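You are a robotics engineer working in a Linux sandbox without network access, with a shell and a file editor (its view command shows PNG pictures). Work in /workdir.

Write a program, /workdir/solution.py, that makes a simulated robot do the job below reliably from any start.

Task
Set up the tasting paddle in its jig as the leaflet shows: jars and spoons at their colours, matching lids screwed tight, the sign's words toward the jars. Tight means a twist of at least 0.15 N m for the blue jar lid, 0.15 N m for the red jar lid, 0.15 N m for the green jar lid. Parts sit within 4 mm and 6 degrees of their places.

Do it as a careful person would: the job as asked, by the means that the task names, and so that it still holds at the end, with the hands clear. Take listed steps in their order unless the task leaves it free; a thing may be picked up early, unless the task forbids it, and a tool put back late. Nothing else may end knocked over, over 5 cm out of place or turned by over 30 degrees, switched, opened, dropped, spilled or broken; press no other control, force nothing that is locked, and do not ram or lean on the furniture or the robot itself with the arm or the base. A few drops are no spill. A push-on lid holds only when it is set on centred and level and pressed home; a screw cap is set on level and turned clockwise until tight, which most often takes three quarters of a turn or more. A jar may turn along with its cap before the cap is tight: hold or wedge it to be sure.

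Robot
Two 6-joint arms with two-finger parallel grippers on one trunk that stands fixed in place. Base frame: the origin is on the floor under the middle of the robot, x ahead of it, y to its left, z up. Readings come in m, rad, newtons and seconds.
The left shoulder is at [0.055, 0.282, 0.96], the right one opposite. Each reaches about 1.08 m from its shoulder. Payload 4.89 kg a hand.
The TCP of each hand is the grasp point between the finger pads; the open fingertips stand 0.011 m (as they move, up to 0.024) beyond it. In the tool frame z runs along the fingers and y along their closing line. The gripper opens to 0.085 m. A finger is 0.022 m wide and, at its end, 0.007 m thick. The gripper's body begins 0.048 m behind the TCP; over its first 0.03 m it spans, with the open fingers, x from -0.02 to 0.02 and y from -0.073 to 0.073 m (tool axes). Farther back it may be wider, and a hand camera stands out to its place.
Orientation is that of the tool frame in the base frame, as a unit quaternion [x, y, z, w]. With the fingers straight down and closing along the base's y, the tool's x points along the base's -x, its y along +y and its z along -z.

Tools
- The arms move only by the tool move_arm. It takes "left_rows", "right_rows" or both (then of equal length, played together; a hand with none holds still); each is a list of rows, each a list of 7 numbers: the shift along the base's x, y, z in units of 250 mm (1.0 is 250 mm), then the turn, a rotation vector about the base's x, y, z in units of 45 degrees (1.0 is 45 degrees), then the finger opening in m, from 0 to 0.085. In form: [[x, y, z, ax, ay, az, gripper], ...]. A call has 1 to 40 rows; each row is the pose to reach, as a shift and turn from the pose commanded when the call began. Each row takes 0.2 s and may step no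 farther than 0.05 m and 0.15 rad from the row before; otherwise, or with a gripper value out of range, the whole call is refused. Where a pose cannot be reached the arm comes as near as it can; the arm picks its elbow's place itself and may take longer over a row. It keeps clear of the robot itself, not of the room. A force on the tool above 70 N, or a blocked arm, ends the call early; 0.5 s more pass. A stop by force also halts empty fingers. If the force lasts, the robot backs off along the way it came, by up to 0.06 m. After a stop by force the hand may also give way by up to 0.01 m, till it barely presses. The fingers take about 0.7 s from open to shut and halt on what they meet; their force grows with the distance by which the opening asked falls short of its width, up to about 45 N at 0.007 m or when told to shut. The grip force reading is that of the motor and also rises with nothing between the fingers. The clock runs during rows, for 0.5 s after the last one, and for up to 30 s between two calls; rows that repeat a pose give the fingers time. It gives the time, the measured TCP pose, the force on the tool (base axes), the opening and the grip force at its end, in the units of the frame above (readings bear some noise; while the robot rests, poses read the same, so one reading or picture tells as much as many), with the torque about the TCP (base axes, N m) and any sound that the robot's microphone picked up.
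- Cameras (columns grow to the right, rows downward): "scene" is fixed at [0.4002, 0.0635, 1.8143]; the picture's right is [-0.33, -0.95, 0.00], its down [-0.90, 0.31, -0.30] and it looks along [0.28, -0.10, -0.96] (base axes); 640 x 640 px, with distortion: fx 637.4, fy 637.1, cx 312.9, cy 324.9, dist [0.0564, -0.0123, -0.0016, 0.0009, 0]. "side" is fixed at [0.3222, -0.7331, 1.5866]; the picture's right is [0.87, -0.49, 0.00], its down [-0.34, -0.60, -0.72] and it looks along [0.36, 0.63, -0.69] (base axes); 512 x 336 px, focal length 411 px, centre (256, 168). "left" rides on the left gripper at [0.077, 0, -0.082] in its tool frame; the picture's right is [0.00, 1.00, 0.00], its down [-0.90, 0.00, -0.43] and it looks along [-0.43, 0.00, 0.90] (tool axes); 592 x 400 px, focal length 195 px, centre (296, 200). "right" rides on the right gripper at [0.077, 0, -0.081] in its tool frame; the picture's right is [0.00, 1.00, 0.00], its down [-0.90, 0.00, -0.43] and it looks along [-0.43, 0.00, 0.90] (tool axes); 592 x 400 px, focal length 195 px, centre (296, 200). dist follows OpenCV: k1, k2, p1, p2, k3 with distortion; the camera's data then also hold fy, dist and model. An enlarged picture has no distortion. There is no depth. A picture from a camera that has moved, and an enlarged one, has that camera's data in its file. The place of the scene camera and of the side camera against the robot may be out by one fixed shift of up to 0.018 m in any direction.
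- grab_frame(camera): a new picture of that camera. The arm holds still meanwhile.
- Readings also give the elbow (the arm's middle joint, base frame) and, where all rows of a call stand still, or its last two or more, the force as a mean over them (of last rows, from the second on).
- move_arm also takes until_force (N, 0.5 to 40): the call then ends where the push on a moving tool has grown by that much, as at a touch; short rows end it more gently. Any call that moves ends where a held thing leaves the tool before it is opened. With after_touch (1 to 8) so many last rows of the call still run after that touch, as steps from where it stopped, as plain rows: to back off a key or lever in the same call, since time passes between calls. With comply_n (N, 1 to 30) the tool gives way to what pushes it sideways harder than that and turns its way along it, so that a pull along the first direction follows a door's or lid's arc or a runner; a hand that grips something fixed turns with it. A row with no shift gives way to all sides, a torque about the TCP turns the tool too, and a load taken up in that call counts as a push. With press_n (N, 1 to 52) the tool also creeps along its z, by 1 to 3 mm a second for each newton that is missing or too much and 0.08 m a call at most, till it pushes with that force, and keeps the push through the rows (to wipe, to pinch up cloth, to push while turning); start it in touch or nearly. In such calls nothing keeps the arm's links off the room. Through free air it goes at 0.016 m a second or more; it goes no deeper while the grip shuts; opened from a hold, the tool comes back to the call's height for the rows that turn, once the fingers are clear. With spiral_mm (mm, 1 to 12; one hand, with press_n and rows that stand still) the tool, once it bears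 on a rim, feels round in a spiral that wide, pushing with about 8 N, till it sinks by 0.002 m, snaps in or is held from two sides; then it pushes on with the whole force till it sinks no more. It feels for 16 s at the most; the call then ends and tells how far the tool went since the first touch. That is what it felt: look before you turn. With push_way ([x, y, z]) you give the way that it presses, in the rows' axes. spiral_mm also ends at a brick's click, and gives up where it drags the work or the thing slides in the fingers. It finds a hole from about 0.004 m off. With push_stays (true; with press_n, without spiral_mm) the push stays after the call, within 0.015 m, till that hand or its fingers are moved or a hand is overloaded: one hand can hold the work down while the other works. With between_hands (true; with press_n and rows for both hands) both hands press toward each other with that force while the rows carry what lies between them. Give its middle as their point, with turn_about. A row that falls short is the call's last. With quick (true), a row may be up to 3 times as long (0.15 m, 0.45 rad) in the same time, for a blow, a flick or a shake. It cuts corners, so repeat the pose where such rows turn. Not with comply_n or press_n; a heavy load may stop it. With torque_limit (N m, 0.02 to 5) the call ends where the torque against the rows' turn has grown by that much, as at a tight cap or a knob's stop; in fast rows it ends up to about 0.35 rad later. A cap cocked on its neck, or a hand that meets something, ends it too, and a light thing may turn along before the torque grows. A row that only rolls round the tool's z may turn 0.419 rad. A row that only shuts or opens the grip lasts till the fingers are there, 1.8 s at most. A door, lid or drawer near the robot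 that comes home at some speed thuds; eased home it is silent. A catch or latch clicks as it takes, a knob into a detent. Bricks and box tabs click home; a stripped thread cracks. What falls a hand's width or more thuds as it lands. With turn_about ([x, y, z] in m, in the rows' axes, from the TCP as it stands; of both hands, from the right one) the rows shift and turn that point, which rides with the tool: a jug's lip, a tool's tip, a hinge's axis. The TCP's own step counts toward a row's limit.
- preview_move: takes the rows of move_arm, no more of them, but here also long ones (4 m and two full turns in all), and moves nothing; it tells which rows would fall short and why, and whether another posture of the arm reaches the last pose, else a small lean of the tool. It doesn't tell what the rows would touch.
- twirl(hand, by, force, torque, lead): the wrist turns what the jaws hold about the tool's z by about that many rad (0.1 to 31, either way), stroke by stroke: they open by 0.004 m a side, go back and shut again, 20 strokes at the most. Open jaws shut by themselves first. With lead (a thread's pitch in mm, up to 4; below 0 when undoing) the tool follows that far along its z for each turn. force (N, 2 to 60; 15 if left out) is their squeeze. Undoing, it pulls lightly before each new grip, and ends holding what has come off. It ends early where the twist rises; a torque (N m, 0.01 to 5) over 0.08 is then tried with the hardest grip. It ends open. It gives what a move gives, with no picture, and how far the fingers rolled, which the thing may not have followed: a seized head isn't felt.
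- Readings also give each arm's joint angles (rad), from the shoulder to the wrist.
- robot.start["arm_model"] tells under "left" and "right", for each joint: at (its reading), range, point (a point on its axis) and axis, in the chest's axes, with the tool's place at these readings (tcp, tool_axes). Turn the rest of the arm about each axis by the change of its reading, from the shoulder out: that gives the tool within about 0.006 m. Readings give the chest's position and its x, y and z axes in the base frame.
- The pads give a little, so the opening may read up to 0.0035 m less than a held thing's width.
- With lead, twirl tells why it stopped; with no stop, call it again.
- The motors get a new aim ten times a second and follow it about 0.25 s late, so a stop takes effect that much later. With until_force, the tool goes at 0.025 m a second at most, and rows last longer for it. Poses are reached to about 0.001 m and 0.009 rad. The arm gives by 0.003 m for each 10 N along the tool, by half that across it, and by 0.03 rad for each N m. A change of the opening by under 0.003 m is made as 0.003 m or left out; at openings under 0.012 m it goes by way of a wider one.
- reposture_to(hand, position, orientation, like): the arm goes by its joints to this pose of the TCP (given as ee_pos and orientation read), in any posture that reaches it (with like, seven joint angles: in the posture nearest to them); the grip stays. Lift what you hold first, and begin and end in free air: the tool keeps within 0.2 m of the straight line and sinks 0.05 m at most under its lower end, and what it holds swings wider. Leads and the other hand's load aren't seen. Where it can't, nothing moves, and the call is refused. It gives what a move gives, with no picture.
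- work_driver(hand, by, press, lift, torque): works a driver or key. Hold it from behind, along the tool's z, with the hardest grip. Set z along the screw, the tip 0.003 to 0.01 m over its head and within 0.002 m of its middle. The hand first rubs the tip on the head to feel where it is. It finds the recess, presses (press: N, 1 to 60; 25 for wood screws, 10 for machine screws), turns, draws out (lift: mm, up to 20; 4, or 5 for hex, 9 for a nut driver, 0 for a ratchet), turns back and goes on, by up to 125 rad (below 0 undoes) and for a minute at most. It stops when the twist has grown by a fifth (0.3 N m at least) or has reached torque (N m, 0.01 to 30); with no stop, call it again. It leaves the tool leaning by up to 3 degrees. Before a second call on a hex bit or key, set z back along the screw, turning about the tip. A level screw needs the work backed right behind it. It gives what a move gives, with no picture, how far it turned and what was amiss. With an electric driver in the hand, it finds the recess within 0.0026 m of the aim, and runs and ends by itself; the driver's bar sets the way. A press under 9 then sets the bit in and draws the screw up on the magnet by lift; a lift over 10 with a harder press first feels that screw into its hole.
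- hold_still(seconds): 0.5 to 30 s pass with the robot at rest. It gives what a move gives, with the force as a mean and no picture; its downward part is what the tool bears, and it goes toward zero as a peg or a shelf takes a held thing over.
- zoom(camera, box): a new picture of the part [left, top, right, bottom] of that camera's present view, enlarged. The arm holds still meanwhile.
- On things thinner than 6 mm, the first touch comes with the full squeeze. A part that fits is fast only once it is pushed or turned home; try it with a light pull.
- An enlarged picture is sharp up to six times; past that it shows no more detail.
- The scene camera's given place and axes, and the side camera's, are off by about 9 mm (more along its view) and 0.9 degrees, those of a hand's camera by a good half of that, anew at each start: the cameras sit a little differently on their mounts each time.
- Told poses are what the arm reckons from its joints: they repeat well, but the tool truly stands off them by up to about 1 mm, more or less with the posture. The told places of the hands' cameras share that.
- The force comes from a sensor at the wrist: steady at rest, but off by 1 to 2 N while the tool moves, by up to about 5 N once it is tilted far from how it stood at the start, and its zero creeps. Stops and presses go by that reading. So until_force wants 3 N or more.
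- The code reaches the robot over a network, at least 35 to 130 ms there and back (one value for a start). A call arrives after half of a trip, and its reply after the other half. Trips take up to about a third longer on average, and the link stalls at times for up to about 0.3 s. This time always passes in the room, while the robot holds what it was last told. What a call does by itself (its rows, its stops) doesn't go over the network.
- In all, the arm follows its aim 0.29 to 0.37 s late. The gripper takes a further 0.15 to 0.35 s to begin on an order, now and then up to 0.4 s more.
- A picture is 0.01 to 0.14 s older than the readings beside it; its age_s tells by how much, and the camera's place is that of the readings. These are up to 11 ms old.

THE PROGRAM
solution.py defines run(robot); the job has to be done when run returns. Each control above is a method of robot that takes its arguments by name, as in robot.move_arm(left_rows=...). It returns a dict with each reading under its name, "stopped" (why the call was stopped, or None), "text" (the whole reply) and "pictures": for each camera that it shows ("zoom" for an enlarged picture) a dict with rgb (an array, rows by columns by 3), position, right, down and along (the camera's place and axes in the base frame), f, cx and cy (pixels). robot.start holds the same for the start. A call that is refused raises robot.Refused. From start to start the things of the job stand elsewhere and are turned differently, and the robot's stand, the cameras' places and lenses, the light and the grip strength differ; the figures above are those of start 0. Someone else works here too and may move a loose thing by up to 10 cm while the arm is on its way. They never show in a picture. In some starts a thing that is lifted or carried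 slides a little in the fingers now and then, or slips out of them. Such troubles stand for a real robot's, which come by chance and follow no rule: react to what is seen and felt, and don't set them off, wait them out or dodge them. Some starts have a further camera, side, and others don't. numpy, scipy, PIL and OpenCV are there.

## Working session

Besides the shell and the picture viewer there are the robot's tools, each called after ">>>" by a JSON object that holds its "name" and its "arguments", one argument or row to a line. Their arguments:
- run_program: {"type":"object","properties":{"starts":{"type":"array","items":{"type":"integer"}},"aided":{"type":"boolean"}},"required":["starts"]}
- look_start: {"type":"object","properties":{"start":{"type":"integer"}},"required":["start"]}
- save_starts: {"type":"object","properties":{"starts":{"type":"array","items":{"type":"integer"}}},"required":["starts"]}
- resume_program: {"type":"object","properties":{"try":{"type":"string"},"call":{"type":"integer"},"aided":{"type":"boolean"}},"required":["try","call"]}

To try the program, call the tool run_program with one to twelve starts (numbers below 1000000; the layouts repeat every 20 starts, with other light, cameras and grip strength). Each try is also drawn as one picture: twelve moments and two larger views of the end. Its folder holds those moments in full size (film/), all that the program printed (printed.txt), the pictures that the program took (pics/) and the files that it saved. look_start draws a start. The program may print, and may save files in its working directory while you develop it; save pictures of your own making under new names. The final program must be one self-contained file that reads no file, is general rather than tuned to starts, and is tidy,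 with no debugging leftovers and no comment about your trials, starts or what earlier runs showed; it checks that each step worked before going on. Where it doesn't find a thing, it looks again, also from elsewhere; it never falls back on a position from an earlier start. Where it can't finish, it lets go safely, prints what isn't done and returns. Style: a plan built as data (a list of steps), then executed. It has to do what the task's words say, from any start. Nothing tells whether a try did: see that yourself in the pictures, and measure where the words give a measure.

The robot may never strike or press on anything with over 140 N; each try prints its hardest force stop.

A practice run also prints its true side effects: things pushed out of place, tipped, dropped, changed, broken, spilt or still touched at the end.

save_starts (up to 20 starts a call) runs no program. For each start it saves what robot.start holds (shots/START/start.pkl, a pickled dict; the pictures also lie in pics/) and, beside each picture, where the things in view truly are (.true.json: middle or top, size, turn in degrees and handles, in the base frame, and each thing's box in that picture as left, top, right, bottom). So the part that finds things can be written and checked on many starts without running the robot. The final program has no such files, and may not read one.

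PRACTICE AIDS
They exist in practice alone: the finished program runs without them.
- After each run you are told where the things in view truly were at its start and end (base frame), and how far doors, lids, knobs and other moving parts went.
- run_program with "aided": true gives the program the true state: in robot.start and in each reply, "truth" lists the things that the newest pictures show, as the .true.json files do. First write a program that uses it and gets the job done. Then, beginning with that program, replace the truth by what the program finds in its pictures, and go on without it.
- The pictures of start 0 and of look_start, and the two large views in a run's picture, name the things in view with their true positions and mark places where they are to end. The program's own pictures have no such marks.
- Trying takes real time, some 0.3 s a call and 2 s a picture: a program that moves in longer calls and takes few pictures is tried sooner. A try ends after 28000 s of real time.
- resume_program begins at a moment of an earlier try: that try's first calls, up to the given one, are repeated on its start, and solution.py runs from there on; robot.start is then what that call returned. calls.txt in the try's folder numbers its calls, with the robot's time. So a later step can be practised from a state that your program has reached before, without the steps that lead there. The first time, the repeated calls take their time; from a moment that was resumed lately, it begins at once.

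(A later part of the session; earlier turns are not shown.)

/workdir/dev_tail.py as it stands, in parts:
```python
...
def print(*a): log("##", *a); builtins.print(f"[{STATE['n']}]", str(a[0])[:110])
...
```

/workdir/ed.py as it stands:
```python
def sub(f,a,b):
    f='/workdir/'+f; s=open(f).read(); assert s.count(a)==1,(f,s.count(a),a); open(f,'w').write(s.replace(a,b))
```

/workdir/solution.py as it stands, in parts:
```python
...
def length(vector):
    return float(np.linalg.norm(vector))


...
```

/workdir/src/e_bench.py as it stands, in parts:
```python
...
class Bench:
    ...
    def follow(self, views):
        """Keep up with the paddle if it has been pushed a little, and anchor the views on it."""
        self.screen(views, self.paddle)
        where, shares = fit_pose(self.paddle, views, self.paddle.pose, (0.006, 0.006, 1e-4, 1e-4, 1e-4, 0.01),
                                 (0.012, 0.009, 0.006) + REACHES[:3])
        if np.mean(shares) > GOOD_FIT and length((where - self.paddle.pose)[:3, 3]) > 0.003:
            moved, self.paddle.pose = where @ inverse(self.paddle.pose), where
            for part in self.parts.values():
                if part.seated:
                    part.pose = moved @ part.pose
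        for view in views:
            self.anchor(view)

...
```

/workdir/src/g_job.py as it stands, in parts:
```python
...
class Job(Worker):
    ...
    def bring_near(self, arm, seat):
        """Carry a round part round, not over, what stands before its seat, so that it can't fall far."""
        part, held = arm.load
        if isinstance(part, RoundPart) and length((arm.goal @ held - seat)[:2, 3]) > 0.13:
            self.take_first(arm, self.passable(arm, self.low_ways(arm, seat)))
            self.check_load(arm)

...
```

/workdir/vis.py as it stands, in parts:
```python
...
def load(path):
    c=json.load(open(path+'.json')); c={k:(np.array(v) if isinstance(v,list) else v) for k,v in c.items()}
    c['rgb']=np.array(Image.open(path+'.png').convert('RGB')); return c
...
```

```bash
cd /workdir && python - <<'EOF'
import glob,re,pickle,os,numpy as np
np.set_printoptions(precision=1,suppress=True)
ends=[];mv=[]
for p in ('017','018','029','030','033'):
  for d in sorted(glob.glob(f'runs/{p}_start*')):
    fs=sorted(glob.glob(d+'/v[0-9]*.pkl')); last=None; t0=None
    for f in fs:
        v=pickle.load(open(f,'rb'))
        if not v['bench'] or v['side']=='x': continue
        n=int(os.path.basename(f)[1:-4]); T=v['truth'].get('walnut paddle')
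        if n<50 or T is None: continue
        e=v['bench']['paddle'][:2,3]; t=np.array(T['centre'][:2]); t0=t if t0 is None else t0
        if last is not None and np.linalg.norm(e-last)>1e-4: print(d[5:],n,'err before',(last-t)*1e3,'after',(e-t)*1e3,'true shift',(t-t0)*1e3)
        last=e
    if last is not None: mv.append((t-t0)*1e3)
print(np.min(mv,0),np.max(mv,0))
EOF
```

```text
017_start12 316 err before [ 0.8 -0.8] after [-1.2  1.5] true shift [0. 1.]
017_start14 338 err before [ 1.3 -1.5] after [-1.   0.4] true shift [-1.  2.]
017_start7 344 err before [ 0.6 -0.2] after [-2.6  0.8] true shift [-1.  1.]
029_start1002 483 err before [ 0.5 -0.7] after [-2.8  0.1] true shift [-1.  1.]
029_start1002 516 err before [-2.8  0.1] after [1.3 1.2] true shift [-1.  1.]
029_start2028 633 err before [ 1.4 -2.7] after [-1.  -0.7] true shift [-1.  2.]
033_start1002 382 err before [-0.6 -0.8] after [-3.4  0.4] true shift [0. 1.]
033_start1002 516 err before [-3.4  0.4] after [0.2 1.1] true shift [0. 1.]
033_start3018 452 err before [-0.2 -0.5] after [0.7 2.5] true shift [0. 1.]
033_start7 356 err before [ 0.6 -0.3] after [-2.4  0.1] true shift [-1.  1.]
033_start7 490 err before [-2.4  0.1] after [1.4 2.4] true shift [-1.  1.]
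[-1.  1.] [1. 2.]
```

```bash
cd /workdir && python - <<'EOF'
from ed import sub
sub('src/e_bench.py','length((where - self.paddle.pose)[:3, 3]) > 0.003:','length((where - self.paddle.pose)[:3, 3]) > 0.005:')
sub('src/e_bench.py','"""Keep up with the paddle if it has been pushed a little, and anchor the views on it."""','"""Keep up with the paddle if it has moved by more than its play in the jig, and anchor the views on it."""')
sub('src/g_job.py','"""Carry a round part round, not over, what stands before its seat, so that it can\'t fall far."""','"""Carry a jar or lid low, past whatever stands in between, so that it can\'t fall far and roll away."""')
EOF
./build.sh final && awk 'length>120' solution.py; grep -n -i -E "pickle|open\(|truth|chaos" solution.py; python -m pyflakes solution.py 2>&1 | head; diff <(cat src_032/*.py) solution.py
```

```text
1707 solution.py
python3.13: No module named pyflakes
648a649
>     slack = 0.0093      # how far above its seat it may seem to stop, and yet be past the rim
737c738
<     width, half_height, seat_height, sink = 0.046, 0.007, SEAT + 0.051, 0.0
---
>     width, half_height, seat_height, sink, slack = 0.046, 0.007, SEAT + 0.051, 0.0, 0.0045
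838a840
>     slack = 0.006       # it can tip in with one corner while the other rests on the rim
892c894,895
<         sunk = length(off[:2]) < 0.006 and abs(off[2]) < 0.008 and tilt_of(part.pose) < 10 * DEG
---
>         high, tilt = (0.008, 10 * DEG) if isinstance(part, RoundPart) else (0.004, 6 * DEG)
>         sunk = length(off[:2]) < 0.006 and -0.008 < off[2] < high and tilt_of(part.pose) < tilt
1013c1016
<         """Keep up with the paddle if it has been pushed a little, and anchor the views on it."""
---
>         """Keep up with the paddle if it has moved by more than its play in the jig, and anchor the views on it."""
1017c1020
<         if np.mean(shares) > GOOD_FIT and length((where - self.paddle.pose)[:3, 3]) > 0.003:
---
>         if np.mean(shares) > GOOD_FIT and length((where - self.paddle.pose)[:3, 3]) > 0.005:
1046a1050
> CLEAR = 0.016       # the gap to keep on the way
1085c1089
<         ends, points = (arm.goal, target), arm.points()
---
>         ends = arm.goal, target
1094,1099c1098
<             obstacles = self.bench.obstacles()
<             for corners in [ends] + [over(rise, pulls) for pulls, rise in product(PULLS, RISES)]:
<                 on_the_way = [each for a, b in zip(corners, corners[1:]) for each in arm.line(a, b, 0.1, 0.4)]
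<                 in_reach = all(arm.solve(each, 0.2) is not None for each in on_the_way)
<                 if in_reach and self.is_clear(corners, points, obstacles):
<                     yield corners
---
>             yield from self.passable(arm, [ends] + [over(rise, pulls) for pulls, rise in product(PULLS, RISES)])
1102,1106c1101,1113
<     def try_travel(self, arm, target):
<         """Go to a tool pose, if there is a way. Gives whether there was."""
<         if np.allclose(arm.goal, target, atol=1e-3):
<             return True
<         for corners in islice(self.clear_ways(arm, target), 8):
---
>     def passable(self, arm, ways):
>         """Those of some ways that are in reach and clear."""
>         points, obstacles = arm.points(), self.bench.obstacles()
>         for corners in ways:
>             on_the_way = (each for a, b in zip(corners, corners[1:]) for each in arm.line(a, b, 0.1, 0.4))
>             in_reach = all(arm.solve(each, 0.2) is not None for each in on_the_way)
>             if in_reach and self.is_clear(corners, points, obstacles):
>                 yield corners
> 
>     @staticmethod
>     def take_first(arm, ways):
>         """Go along the first of some ways that the robot can follow. Gives whether there was one."""
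>         for corners in islice(ways, 8):
1110c1117
<                 stopped = arm.play(poses + [target])
---
>                 stopped = arm.play(poses + poses[-1:])
1115a1123,1126
>     def try_travel(self, arm, target):
>         """Go to a tool pose, if there is a way. Gives whether there was."""
>         return np.allclose(arm.goal, target, atol=1e-3) or self.take_first(arm, self.clear_ways(arm, target))
> 
1126c1137
<                 wanted = min([0.016] + [gap + 0.2 * length(tool[:3, 3] - place) for place, gap in ends])
---
>                 wanted = min([CLEAR] + [gap + 0.2 * length(tool[:3, 3] - place) for place, gap in ends])
1232a1244
> CARRY = 0.019           # how high over the board a part is carried, beyond the depth of its seat
1300a1313
>             self.bring_near(arm, move.target)
1407a1421,1443
>     def low_ways(self, arm, seat):
>         """Ways low over the board to the front of a seat, the shortest first, with a bend if need be."""
>         (part, held), paddle, obstacles = arm.load, self.bench.paddle.pose, self.bench.obstacles()
>         start, end = (carry(inverse(paddle), each[:3, 3]) for each in (arm.goal @ held, seat))
>         level, side = BOARD + CARRY + part.sink + part.half_height, np.sign(start[1] - end[1])
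> 
>         def free(xs, ys):
>             tools = (pose(carry(paddle, spot), seat[:3, :3]) @ inverse(held) for spot in box(xs, ys, (level,)))
>             return [tool for tool in tools if obstacles.gap(carry(tool, arm.points())) > CLEAR]
> 
>         fronts = free((FREE_X + 0.015, FREE_X - 0.01), (end[1], end[1] + 0.04 * side))
>         bends = free(FREE_X + np.arange(-1, 5) * 0.02, np.linspace(start[1], end[1], 6)[:-1])
>         raised = shift(z=max(0.0, level - start[2])) @ arm.goal
>         ways = [[arm.goal, raised, *bend, front] for front in fronts[:2] for bend in [[]] + [[each] for each in bends]]
>         return sorted(ways, key=lambda way: sum(length((a - b)[:3, 3]) + 0.02 for a, b in zip(way, way[1:])))
> 
>     def bring_near(self, arm, seat):
>         """Carry a jar or lid low, past whatever stands in between, so that it can't fall far and roll away."""
>         part, held = arm.load
>         if isinstance(part, RoundPart) and length((arm.goal @ held - seat)[:2, 3]) > 0.13:
>             self.take_first(arm, self.passable(arm, self.low_ways(arm, seat)))
>             self.check_load(arm)
> 
1438d1473
<         enough = 0.0045 + 0.3 * part.sink
1442c1477
<         if left() > enough:
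---
>         if left() > part.slack:
1444c1479
<         return left() < enough
---
>         return left() < part.slack
1521c1556,1558
<         where, shares = max(fits, key=lambda fit: sum(fit[1]))
---
>         slides = [(each - where)[:3, 3] for each, _ in fits]    # a long one is unlikely, above all upward
>         merits = [sum(fit[1]) - 6 * length(slide) - 20 * max(0, slide[2]) for fit, slide in zip(fits, slides)]
>         where, shares = fits[int(np.argmax(merits))]
```

>>> {"name": "run_program", "arguments": {
  "starts": [5000,5002,5004,5005,5007,5009,5011,5013,5014,5016,5018,5019],
  "aided": false
}}

```text
start 5000: the program ran to its end; ended at 985 s after 463 calls; force stops 0; side effects: none; picture: runs/036_start5000/film.png
truly, at the start (base frame, m): blue sample jar middle [0.776, 0.119, 0.773], turned -9.0 degrees; blue tasting spoon middle [0.863, -0.395, 0.798], turned -90.0 degrees; red sample jar middle [0.698, 0.276, 0.773], turned 3.0 degrees; red tasting spoon middle [0.863, -0.275, 0.798], turned -90.0 degrees; green sample jar middle [0.605, 0.158, 0.769], turned 115.0 degrees; green tasting spoon middle [0.863, -0.335, 0.798], turned -90.0 degrees; tasting sign middle [0.883, 0.185, 0.8], turned -90.0 degrees; blue jar lid middle [0.626, -0.222, 0.755], turned -86.0 degrees; red jar lid middle [0.667, -0.386, 0.755], turned 18.0 degrees; green jar lid middle [0.745, -0.268, 0.755], turned -4.0 degrees; walnut paddle middle [0.81, -0.075, 0.761], turned -90.0 degrees; tasting board middle [0.775, -0.075, 0.752], turned -90.0 degrees
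truly, at the end (base frame, m): blue sample jar middle [0.793, 0.005, 0.783], turned -69.0 degrees; blue tasting spoon middle [0.828, -0.029, 0.807], turned -90.0 degrees; red sample jar middle [0.793, -0.073, 0.783], turned -67.0 degrees; red tasting spoon middle [0.829, -0.108, 0.807], turned -90.0 degrees; green sample jar middle [0.793, -0.151, 0.783], turned 50.0 degrees; green tasting spoon middle [0.827, -0.185, 0.807], turned -90.0 degrees; tasting sign middle [0.858, -0.074, 0.81], turned -90.0 degrees; blue jar lid middle [0.793, 0.005, 0.805], turned -146.0 degrees; red jar lid middle [0.793, -0.073, 0.805], turned -51.0 degrees; green jar lid middle [0.793, -0.151, 0.805], turned -25.0 degrees
The paddle is set up.

start 5002: the program ran to its end; ended at 1075 s after 489 calls; force stops 0; side effects: none; picture: runs/036_start5002/film.png
truly, at the start (base frame, m): blue sample jar middle [0.723, 0.343, 0.773], turned -42.0 degrees; blue tasting spoon middle [0.863, -0.195, 0.798], turned -90.0 degrees; red sample jar middle [0.847, 0.407, 0.773], turned -178.0 degrees; red tasting spoon middle [0.863, -0.075, 0.798], turned -90.0 degrees; green sample jar middle [0.586, 0.368, 0.762], turned 88.0 degrees; green tasting spoon middle [0.863, -0.135, 0.798], turned -90.0 degrees; tasting sign middle [0.883, 0.385, 0.8], turned -90.0 degrees; blue jar lid middle [0.685, 0.002, 0.755], turned 178.0 degrees; red jar lid middle [0.791, -0.192, 0.755], turned -43.0 degrees; green jar lid middle [0.703, -0.079, 0.755], turned -2.0 degrees
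truly, at the end (base frame, m): blue sample jar middle [0.793, 0.205, 0.783], turned -94.0 degrees; blue tasting spoon middle [0.827, 0.17, 0.807], turned -90.0 degrees; red sample jar middle [0.793, 0.126, 0.783], turned 135.0 degrees; red tasting spoon middle [0.827, 0.093, 0.807], turned -90.0 degrees; green sample jar middle [0.793, 0.049, 0.783], turned 81.0 degrees; green tasting spoon middle [0.827, 0.014, 0.807], turned -90.0 degrees; tasting sign middle [0.856, 0.127, 0.81], turned -90.0 degrees; blue jar lid middle [0.793, 0.205, 0.805], turned 126.0 degrees; red jar lid middle [0.793, 0.126, 0.805], turned -54.0 degrees; green jar lid middle [0.793, 0.049, 0.805], turned -53.0 degrees; orange t-shirt middle [0.765, -0.578, 0.768], its own corners (two of the hem, then the upper outer ends) [[0.767, -0.534, 0.742], [0.755, -0.604, 0.741], [0.831, -0.555, 0.751], [0.795, -0.504, 0.741]], the middle of its top edge [0.799, -0.522, 0.754], 19% lying open
red lid: it was moved
The paddle is set up.

start 5004: the program ran to its end; ended at 970 s after 472 calls; force stops 0; side effects: none; picture: runs/036_start5004/film.png
truly, at the start (base frame, m): blue sample jar middle [0.61, 0.3, 0.773], turned 129.0 degrees; blue tasting spoon middle [0.763, -0.245, 0.798], turned -90.0 degrees; red sample jar middle [0.693, 0.404, 0.773], turned -122.0 degrees; red tasting spoon middle [0.763, -0.125, 0.798], turned -90.0 degrees; green sample jar middle [0.513, 0.258, 0.77], turned 34.0 degrees; green tasting spoon middle [0.763, -0.185, 0.798], turned -90.0 degrees; tasting sign middle [0.783, 0.335, 0.8], turned -90.0 degrees; blue jar lid middle [0.563, -0.094, 0.755], turned -180.0 degrees; red jar lid middle [0.624, -0.281, 0.755], turned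 -16.0 degrees; green jar lid middle [0.629, -0.155, 0.755], turned 10.0 degrees; walnut paddle middle [0.71, 0.075, 0.761], turned -90.0 degrees; tasting board middle [0.675, 0.075, 0.752], turned -90.0 degrees
truly, at the end (base frame, m): blue sample jar middle [0.693, 0.155, 0.783], turned 73.0 degrees; blue tasting spoon middle [0.729, 0.12, 0.807], turned -90.0 degrees; red sample jar middle [0.693, 0.077, 0.783], turned 169.0 degrees; red tasting spoon middle [0.73, 0.042, 0.807], turned -90.0 degrees; green sample jar middle [0.693, -0.001, 0.783], turned -31.0 degrees; green tasting spoon middle [0.728, -0.035, 0.807], turned -90.0 degrees; tasting sign middle [0.758, 0.076, 0.81], turned -90.0 degrees; blue jar lid middle [0.693, 0.155, 0.805], turned 124.0 degrees; red jar lid middle [0.693, 0.077, 0.805], turned -85.0 degrees; green jar lid middle [0.693, -0.001, 0.805], turned -55.0 degrees; orange t-shirt middle [0.665, -0.628, 0.768], its own corners (two of the hem, then the upper outer ends) [[0.667, -0.584, 0.742], [0.655, -0.654, 0.741], [0.731, -0.605, 0.751], [0.695, -0.554, 0.741]], the middle of its top edge [0.699, -0.572, 0.754], 19% lying open
The paddle is set up.

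start 5005: the program ran to its end; ended at 969 s after 464 calls; force stops 0; side effects: none; picture: runs/036_start5005/film.png
truly, at the start (base frame, m): blue sample jar middle [0.653, 0.257, 0.773], turned -56.0 degrees; blue tasting spoon middle [0.763, -0.245, 0.798], turned -90.0 degrees; red sample jar middle [0.741, 0.456, 0.769], turned 13.0 degrees; red tasting spoon middle [0.763, -0.125, 0.798], turned -90.0 degrees; green sample jar middle [0.559, 0.307, 0.773], turned 138.0 degrees; green tasting spoon middle [0.763, -0.185, 0.798], turned -90.0 degrees; tasting sign middle [0.783, 0.335, 0.8], turned -90.0 degrees; blue jar lid middle [0.578, -0.107, 0.755], turned 29.0 degrees; red jar lid middle [0.598, -0.322, 0.747], turned -176.0 degrees; green jar lid middle [0.67, -0.135, 0.755], turned -90.0 degrees; walnut paddle middle [0.71, 0.075, 0.761], turned -90.0 degrees; tasting board middle [0.675, 0.075, 0.752], turned -90.0 degrees
truly, at the end (base frame, m): blue sample jar middle [0.694, 0.155, 0.783], turned -79.0 degrees; blue tasting spoon middle [0.729, 0.121, 0.807], turned -90.0 degrees; red sample jar middle [0.694, 0.077, 0.783], turned -58.0 degrees; red tasting spoon middle [0.728, 0.043, 0.807], turned -91.0 degrees; green sample jar middle [0.694, -0.001, 0.783], turned 70.0 degrees; green tasting spoon middle [0.729, -0.035, 0.807], turned -90.0 degrees; tasting sign middle [0.758, 0.077, 0.81], turned -90.0 degrees; blue jar lid middle [0.694, 0.155, 0.805], turned -41.0 degrees; red jar lid middle [0.694, 0.077, 0.805], turned -171.0 degrees; green jar lid middle [0.694, -0.001, 0.805], turned -159.0 degrees; orange t-shirt middle [0.665, -0.628, 0.768], its own corners (two of the hem, then the upper outer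 ends) [[0.667, -0.584, 0.742], [0.655, -0.654, 0.741], [0.731, -0.605, 0.751], [0.695, -0.554, 0.741]], the middle of its top edge [0.699, -0.572, 0.754], 19% lying open
The paddle is set up.

start 5007: the program ran to its end; ended at 1069 s after 494 calls; force stops 0; side effects: none; picture: runs/036_start5007/film.png
truly, at the start (base frame, m): blue sample jar middle [0.792, 0.261, 0.773], turned -174.0 degrees; blue tasting spoon middle [0.913, -0.295, 0.798], turned -90.0 degrees; red sample jar middle [0.79, 0.406, 0.769], turned 4.0 degrees; red tasting spoon middle [0.913, -0.175, 0.798], turned -90.0 degrees; green sample jar middle [0.7, 0.249, 0.773], turned 0.0 degrees; green tasting spoon middle [0.913, -0.235, 0.798], turned -90.0 degrees; tasting sign middle [0.933, 0.285, 0.8], turned -90.0 degrees; blue jar lid middle [0.673, -0.194, 0.755], turned 0.0 degrees; red jar lid middle [0.837, -0.318, 0.755], turned -155.0 degrees; green jar lid middle [0.835, -0.201, 0.755], turned -143.0 degrees
truly, at the end (base frame, m): blue sample jar middle [0.843, 0.105, 0.783], turned 153.0 degrees; blue tasting spoon middle [0.875, 0.07, 0.807], turned -90.0 degrees; red sample jar middle [0.843, 0.027, 0.783], turned -66.0 degrees; red tasting spoon middle [0.876, -0.008, 0.807], turned -90.0 degrees; green sample jar middle [0.843, -0.051, 0.783], turned -77.0 degrees; green tasting spoon middle [0.877, -0.086, 0.807], turned -90.0 degrees; tasting sign middle [0.908, 0.026, 0.81], turned -90.0 degrees; blue jar lid middle [0.843, 0.105, 0.805], turned -56.0 degrees; red jar lid middle [0.843, 0.027, 0.805], turned 135.0 degrees; green jar lid middle [0.843, -0.051, 0.805], turned 155.0 degrees
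blue jar: it was moved
The paddle is set up.

start 5009: the program ran to its end; ended at 995 s after 489 calls; force stops 0; side effects: none; picture: runs/036_start5009/film.png
truly, at the start (base frame, m): blue sample jar middle [0.619, 0.197, 0.773], turned 1.0 degrees; blue tasting spoon middle [0.763, -0.345, 0.798], turned -90.0 degrees; red sample jar middle [0.64, 0.321, 0.773], turned 66.0 degrees; red tasting spoon middle [0.763, -0.225, 0.798], turned -90.0 degrees; green sample jar middle [0.535, 0.185, 0.773], turned -23.0 degrees; green tasting spoon middle [0.763, -0.285, 0.798], turned -90.0 degrees; tasting sign middle [0.783, 0.235, 0.8], turned -90.0 degrees; blue jar lid middle [0.53, -0.254, 0.755], turned -113.0 degrees; red jar lid middle [0.595, -0.413, 0.747], turned 127.0 degrees; green jar lid middle [0.677, -0.209, 0.755], turned 97.0 degrees; tasting board middle [0.675, -0.025, 0.752], turned -90.0 degrees; walnut paddle middle [0.71, -0.025, 0.761], turned -90.0 degrees
truly, at the end (base frame, m): blue sample jar middle [0.693, 0.055, 0.783], turned -62.0 degrees; blue tasting spoon middle [0.728, 0.021, 0.807], turned -90.0 degrees; red sample jar middle [0.693, -0.023, 0.783], turned -3.0 degrees; red tasting spoon middle [0.726, -0.058, 0.807], turned -90.0 degrees; green sample jar middle [0.693, -0.101, 0.783], turned -85.0 degrees; green tasting spoon middle [0.726, -0.135, 0.807], turned -90.0 degrees; tasting sign middle [0.757, -0.023, 0.81], turned -90.0 degrees; blue jar lid middle [0.693, 0.055, 0.805], turned -175.0 degrees; red jar lid middle [0.693, -0.023, 0.805], turned 159.0 degrees; green jar lid middle [0.693, -0.101, 0.805], turned 95.0 degrees; orange t-shirt middle [0.665, -0.728, 0.768], its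 own corners (two of the hem, then the upper outer ends) [[0.667, -0.684, 0.742], [0.655, -0.754, 0.741], [0.731, -0.705, 0.751], [0.695, -0.654, 0.741]], the middle of its top edge [0.699, -0.672, 0.754], 19% lying open
red lid: the right arm was stopped on its way: stopped in row 23 (right hand): the held thing left the tool; the commanded pose is now the measured one
The paddle is set up.

start 5011: the program ran to its end; ended at 978 s after 461 calls; force stops 0; side effects: none; picture: runs/036_start5011/film.png
truly, at the start (base frame, m): blue sample jar middle [0.683, 0.154, 0.773], turned -10.0 degrees; blue tasting spoon middle [0.813, -0.345, 0.798], turned -90.0 degrees; red sample jar middle [0.722, 0.354, 0.769], turned -106.0 degrees; red tasting spoon middle [0.813, -0.225, 0.798], turned -90.0 degrees; green sample jar middle [0.613, 0.142, 0.773], turned -54.0 degrees; green tasting spoon middle [0.813, -0.285, 0.798], turned -90.0 degrees; tasting sign middle [0.833, 0.235, 0.8], turned -90.0 degrees; blue jar lid middle [0.616, -0.145, 0.755], turned 129.0 degrees; red jar lid middle [0.67, -0.359, 0.755], turned -41.0 degrees; green jar lid middle [0.684, -0.244, 0.755], turned -170.0 degrees; tasting board middle [0.725, -0.025, 0.752], turned -90.0 degrees; walnut paddle middle [0.76, -0.025, 0.761], turned -90.0 degrees
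truly, at the end (base frame, m): blue sample jar middle [0.743, 0.055, 0.783], turned -58.0 degrees; blue tasting spoon middle [0.779, 0.02, 0.807], turned -90.0 degrees; red sample jar middle [0.743, -0.024, 0.783], turned -152.0 degrees; red tasting spoon middle [0.779, -0.057, 0.807], turned -90.0 degrees; green sample jar middle [0.743, -0.101, 0.783], turned -117.0 degrees; green tasting spoon middle [0.779, -0.136, 0.807], turned -90.0 degrees; tasting sign middle [0.806, -0.024, 0.81], turned -90.0 degrees; blue jar lid middle [0.743, 0.055, 0.805], turned 69.0 degrees; red jar lid middle [0.743, -0.024, 0.805], turned -91.0 degrees; green jar lid middle [0.743, -0.101, 0.805], turned 128.0 degrees
The paddle is set up.

start 5013: the program ran to its end; ended at 933 s after 456 calls; force stops 0; side effects: none; picture: runs/036_start5013/film.png
truly, at the start (base frame, m): blue sample jar middle [0.645, 0.366, 0.773], turned 22.0 degrees; blue tasting spoon middle [0.763, -0.195, 0.798], turned -90.0 degrees; red sample jar middle [0.631, 0.438, 0.773], turned -107.0 degrees; red tasting spoon middle [0.763, -0.075, 0.798], turned -90.0 degrees; green sample jar middle [0.564, 0.29, 0.773], turned 178.0 degrees; green tasting spoon middle [0.763, -0.135, 0.798], turned -90.0 degrees; tasting sign middle [0.783, 0.385, 0.8], turned -90.0 degrees; blue jar lid middle [0.528, -0.114, 0.755], turned 31.0 degrees; red jar lid middle [0.671, -0.25, 0.752], turned 76.0 degrees; green jar lid middle [0.655, -0.049, 0.755], turned -170.0 degrees; walnut paddle middle [0.71, 0.125, 0.761], turned -90.0 degrees; tasting board middle [0.675, 0.125, 0.752], turned -90.0 degrees
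truly, at the end (base frame, m): blue sample jar middle [0.693, 0.205, 0.783], turned -34.0 degrees; blue tasting spoon middle [0.726, 0.17, 0.807], turned -90.0 degrees; red sample jar middle [0.693, 0.127, 0.783], turned -164.0 degrees; red tasting spoon middle [0.728, 0.093, 0.807], turned -90.0 degrees; green sample jar middle [0.693, 0.049, 0.783], turned 121.0 degrees; green tasting spoon middle [0.729, 0.014, 0.807], turned -90.0 degrees; tasting sign middle [0.758, 0.126, 0.81], turned -90.0 degrees; blue jar lid middle [0.693, 0.205, 0.805], turned -25.0 degrees; red jar lid middle [0.693, 0.127, 0.805], turned 95.0 degrees; green jar lid middle [0.693, 0.049, 0.805], turned -152.0 degrees; orange t-shirt middle [0.665, -0.578, 0.768], its own corners (two of the hem, then the upper outer ends) [[0.667, -0.534, 0.742], [0.655, -0.604, 0.741], [0.731, -0.555, 0.751], [0.695, -0.504, 0.741]], the middle of its top edge [0.699, -0.522, 0.754], 19% lying open
The paddle is set up.

start 5014: the program ran to its end; ended at 1019 s after 466 calls; force stops 0; side effects: none; picture: runs/036_start5014/film.png
truly, at the start (base frame, m): blue sample jar middle [0.72, 0.202, 0.773], turned -178.0 degrees; blue tasting spoon middle [0.813, -0.345, 0.798], turned -90.0 degrees; red sample jar middle [0.755, 0.39, 0.765], turned 173.0 degrees; red tasting spoon middle [0.813, -0.225, 0.798], turned -90.0 degrees; green sample jar middle [0.612, 0.168, 0.773], turned 94.0 degrees; green tasting spoon middle [0.813, -0.285, 0.798], turned -90.0 degrees; tasting sign middle [0.833, 0.235, 0.8], turned -90.0 degrees; blue jar lid middle [0.592, -0.211, 0.755], turned -176.0 degrees; red jar lid middle [0.659, -0.314, 0.755], turned 92.0 degrees; green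 jar lid middle [0.672, -0.206, 0.755], turned 42.0 degrees; tasting board middle [0.725, -0.025, 0.752], turned -90.0 degrees; walnut paddle middle [0.76, -0.025, 0.761], turned -90.0 degrees
truly, at the end (base frame, m): blue sample jar middle [0.743, 0.055, 0.783], turned 122.0 degrees; blue tasting spoon middle [0.778, 0.02, 0.807], turned -90.0 degrees; red sample jar middle [0.743, -0.023, 0.783], turned 115.0 degrees; red tasting spoon middle [0.778, -0.058, 0.807], turned -90.0 degrees; green sample jar middle [0.744, -0.101, 0.783], turned 24.0 degrees; green tasting spoon middle [0.778, -0.135, 0.807], turned -90.0 degrees; tasting sign middle [0.808, -0.024, 0.81], turned -90.0 degrees; blue jar lid middle [0.743, 0.055, 0.805], turned 123.0 degrees; red jar lid middle [0.743, -0.023, 0.805], turned 34.0 degrees; green jar lid middle [0.744, -0.101, 0.805], turned -43.0 degrees
The paddle is set up.

start 5016: the program ran to its end; ended at 977 s after 461 calls; force stops 0; side effects: none; picture: runs/036_start5016/film.png
truly, at the start (base frame, m): blue sample jar middle [0.79, 0.211, 0.773], turned -143.0 degrees; blue tasting spoon middle [0.863, -0.295, 0.798], turned -90.0 degrees; red sample jar middle [0.798, 0.283, 0.773], turned -117.0 degrees; red tasting spoon middle [0.863, -0.175, 0.798], turned -90.0 degrees; green sample jar middle [0.601, 0.185, 0.769], turned 66.0 degrees; green tasting spoon middle [0.863, -0.235, 0.798], turned -90.0 degrees; tasting sign middle [0.883, 0.285, 0.8], turned -90.0 degrees; blue jar lid middle [0.635, -0.183, 0.755], turned -138.0 degrees; red jar lid middle [0.741, -0.27, 0.755], turned -105.0 degrees; green jar lid middle [0.709, -0.172, 0.755], turned 26.0 degrees; tasting board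 middle [0.775, 0.025, 0.752], turned -90.0 degrees; walnut paddle middle [0.81, 0.025, 0.761], turned -90.0 degrees
truly, at the end (base frame, m): blue sample jar middle [0.793, 0.105, 0.783], turned 149.0 degrees; blue tasting spoon middle [0.827, 0.07, 0.807], turned -90.0 degrees; red sample jar middle [0.794, 0.027, 0.783], turned 173.0 degrees; red tasting spoon middle [0.828, -0.007, 0.807], turned -90.0 degrees; green sample jar middle [0.793, -0.051, 0.783], turned -3.0 degrees; green tasting spoon middle [0.826, -0.086, 0.807], turned -90.0 degrees; tasting sign middle [0.858, 0.027, 0.81], turned -90.0 degrees; blue jar lid middle [0.793, 0.105, 0.805], turned 155.0 degrees; red jar lid middle [0.794, 0.027, 0.805], turned -174.0 degrees; green jar lid middle [0.793, -0.051, 0.805], turned -42.0 degrees
The paddle is set up.

start 5018: the program ran to its end; ended at 955 s after 457 calls; force stops 0; side effects: none; picture: runs/036_start5018/film.png
truly, at the start (base frame, m): blue sample jar middle [0.683, 0.303, 0.773], turned 2.0 degrees; blue tasting spoon middle [0.813, -0.245, 0.798], turned -90.0 degrees; red sample jar middle [0.687, 0.367, 0.773], turned 21.0 degrees; red tasting spoon middle [0.813, -0.125, 0.798], turned -90.0 degrees; green sample jar middle [0.604, 0.251, 0.773], turned -172.0 degrees; green tasting spoon middle [0.813, -0.185, 0.798], turned -90.0 degrees; tasting sign middle [0.833, 0.335, 0.8], turned -90.0 degrees; blue jar lid middle [0.571, -0.15, 0.754], turned 4.0 degrees; red jar lid middle [0.737, -0.2, 0.755], turned 14.0 degrees; green jar lid middle [0.701, -0.117, 0.755], turned -4.0 degrees; tasting board middle [0.725, 0.075, 0.752], turned -90.0 degrees; walnut paddle middle [0.76, 0.075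, 0.761], turned -90.0 degrees
truly, at the end (base frame, m): blue sample jar middle [0.744, 0.155, 0.783], turned -19.0 degrees; blue tasting spoon middle [0.778, 0.12, 0.807], turned -90.0 degrees; red sample jar middle [0.743, 0.077, 0.783], turned -52.0 degrees; red tasting spoon middle [0.78, 0.043, 0.807], turned -90.0 degrees; green sample jar middle [0.743, -0.001, 0.783], turned 123.0 degrees; green tasting spoon middle [0.779, -0.036, 0.807], turned -90.0 degrees; tasting sign middle [0.806, 0.077, 0.81], turned -90.0 degrees; blue jar lid middle [0.744, 0.155, 0.805], turned -85.0 degrees; red jar lid middle [0.743, 0.077, 0.805], turned -55.0 degrees; green jar lid middle [0.743, -0.001, 0.805], turned -24.0 degrees; orange t-shirt middle [0.715, -0.628, 0.768], its own corners (two of the hem, then the upper outer ends) [[0.717, -0.584, 0.742], [0.705, -0.654, 0.741], [0.781, -0.605, 0.751], [0.745, -0.554, 0.741]], the middle of its top edge [0.749, -0.572, 0.754], 19% lying open
The paddle is set up.

start 5019: the program ran to its end; ended at 1026 s after 490 calls; force stops 0; side effects: none; picture: runs/036_start5019/film.png
truly, at the start (base frame, m): blue sample jar middle [0.587, 0.298, 0.773], turned -21.0 degrees; blue tasting spoon middle [0.763, -0.195, 0.798], turned -90.0 degrees; red sample jar middle [0.652, 0.495, 0.771], turned -124.0 degrees; red tasting spoon middle [0.763, -0.075, 0.798], turned -90.0 degrees; green sample jar middle [0.501, 0.361, 0.765], turned 159.0 degrees; green tasting spoon middle [0.763, -0.135, 0.798], turned -90.0 degrees; tasting sign middle [0.783, 0.385, 0.8], turned -90.0 degrees; blue jar lid middle [0.523, -0.047, 0.755], turned -126.0 degrees; red jar lid middle [0.655, -0.175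, 0.755], turned -90.0 degrees; green jar lid middle [0.66, -0.069, 0.755], turned 163.0 degrees; tasting board middle [0.675, 0.125, 0.752], turned -90.0 degrees; walnut paddle middle [0.71, 0.125, 0.761], turned -90.0 degrees
truly, at the end (base frame, m): blue sample jar middle [0.693, 0.205, 0.783], turned -61.0 degrees; blue tasting spoon middle [0.73, 0.17, 0.807], turned -90.0 degrees; red sample jar middle [0.693, 0.127, 0.783], turned 137.0 degrees; red tasting spoon middle [0.728, 0.093, 0.807], turned -90.0 degrees; green sample jar middle [0.693, 0.049, 0.783], turned 106.0 degrees; green tasting spoon middle [0.73, 0.014, 0.807], turned -90.0 degrees; tasting sign middle [0.756, 0.126, 0.81], turned -90.0 degrees; blue jar lid middle [0.693, 0.205, 0.805], turned 100.0 degrees; red jar lid middle [0.693, 0.127, 0.805], turned -146.0 degrees; green jar lid middle [0.693, 0.049, 0.805], turned 155.0 degrees; orange t-shirt middle [0.665, -0.578, 0.768], its own corners (two of the hem, then the upper outer ends) [[0.667, -0.534, 0.742], [0.655, -0.604, 0.741], [0.731, -0.555, 0.751], [0.695, -0.504, 0.741]], the middle of its top edge [0.699, -0.522, 0.754], 19% lying open
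The paddle is set up.
```

```bash
cd /workdir; ls; ls runs | tail -20; wc -l solution.py
```

```text
build.sh
chaos.py
dev_head.py
dev_tail.py
dv.py
e1.py
e2.py
e3.py
e4.py
ed.py
explib.py
kin.py
lg.sh
pics
runs
shots
solution.py
solution_032.py
src
src_018
src_024
src_032
start0
t1.py
t10.py
t11.py
t12.py
t13.py
t14.py
t15.py
t16.py
t16r.py
t17.py
t18.py
t19.py
t1b.py
t2.py
t20.py
t21.py
t22.py
t23.py
t24.py
t25.py
t26.py
t27.py
t28.py
t29.py
t3.py
t30.py
t31.py
t32.py
t33.py
t34.py
t35.py
t36.py
t37.py
t38.py
t39.py
t3b.py
t4.py
t40.py
t41.py
t42.py
t43.py
t44.py
t45.py
t5.py
t6.py
t7.py
t8.py
t9.py
tmp
tr.py
vis.py
x1.py
x2.py
x3.py
033_start3
033_start3018
033_start4
033_start4005
033_start4013
033_start7
034_start7
035_start3
036_start5000
036_start5002
036_start5004
036_start5005
036_start5007
036_start5009
036_start5011
036_start5013
036_start5014
036_start5016
036_start5018
036_start5019
1707 solution.py
```

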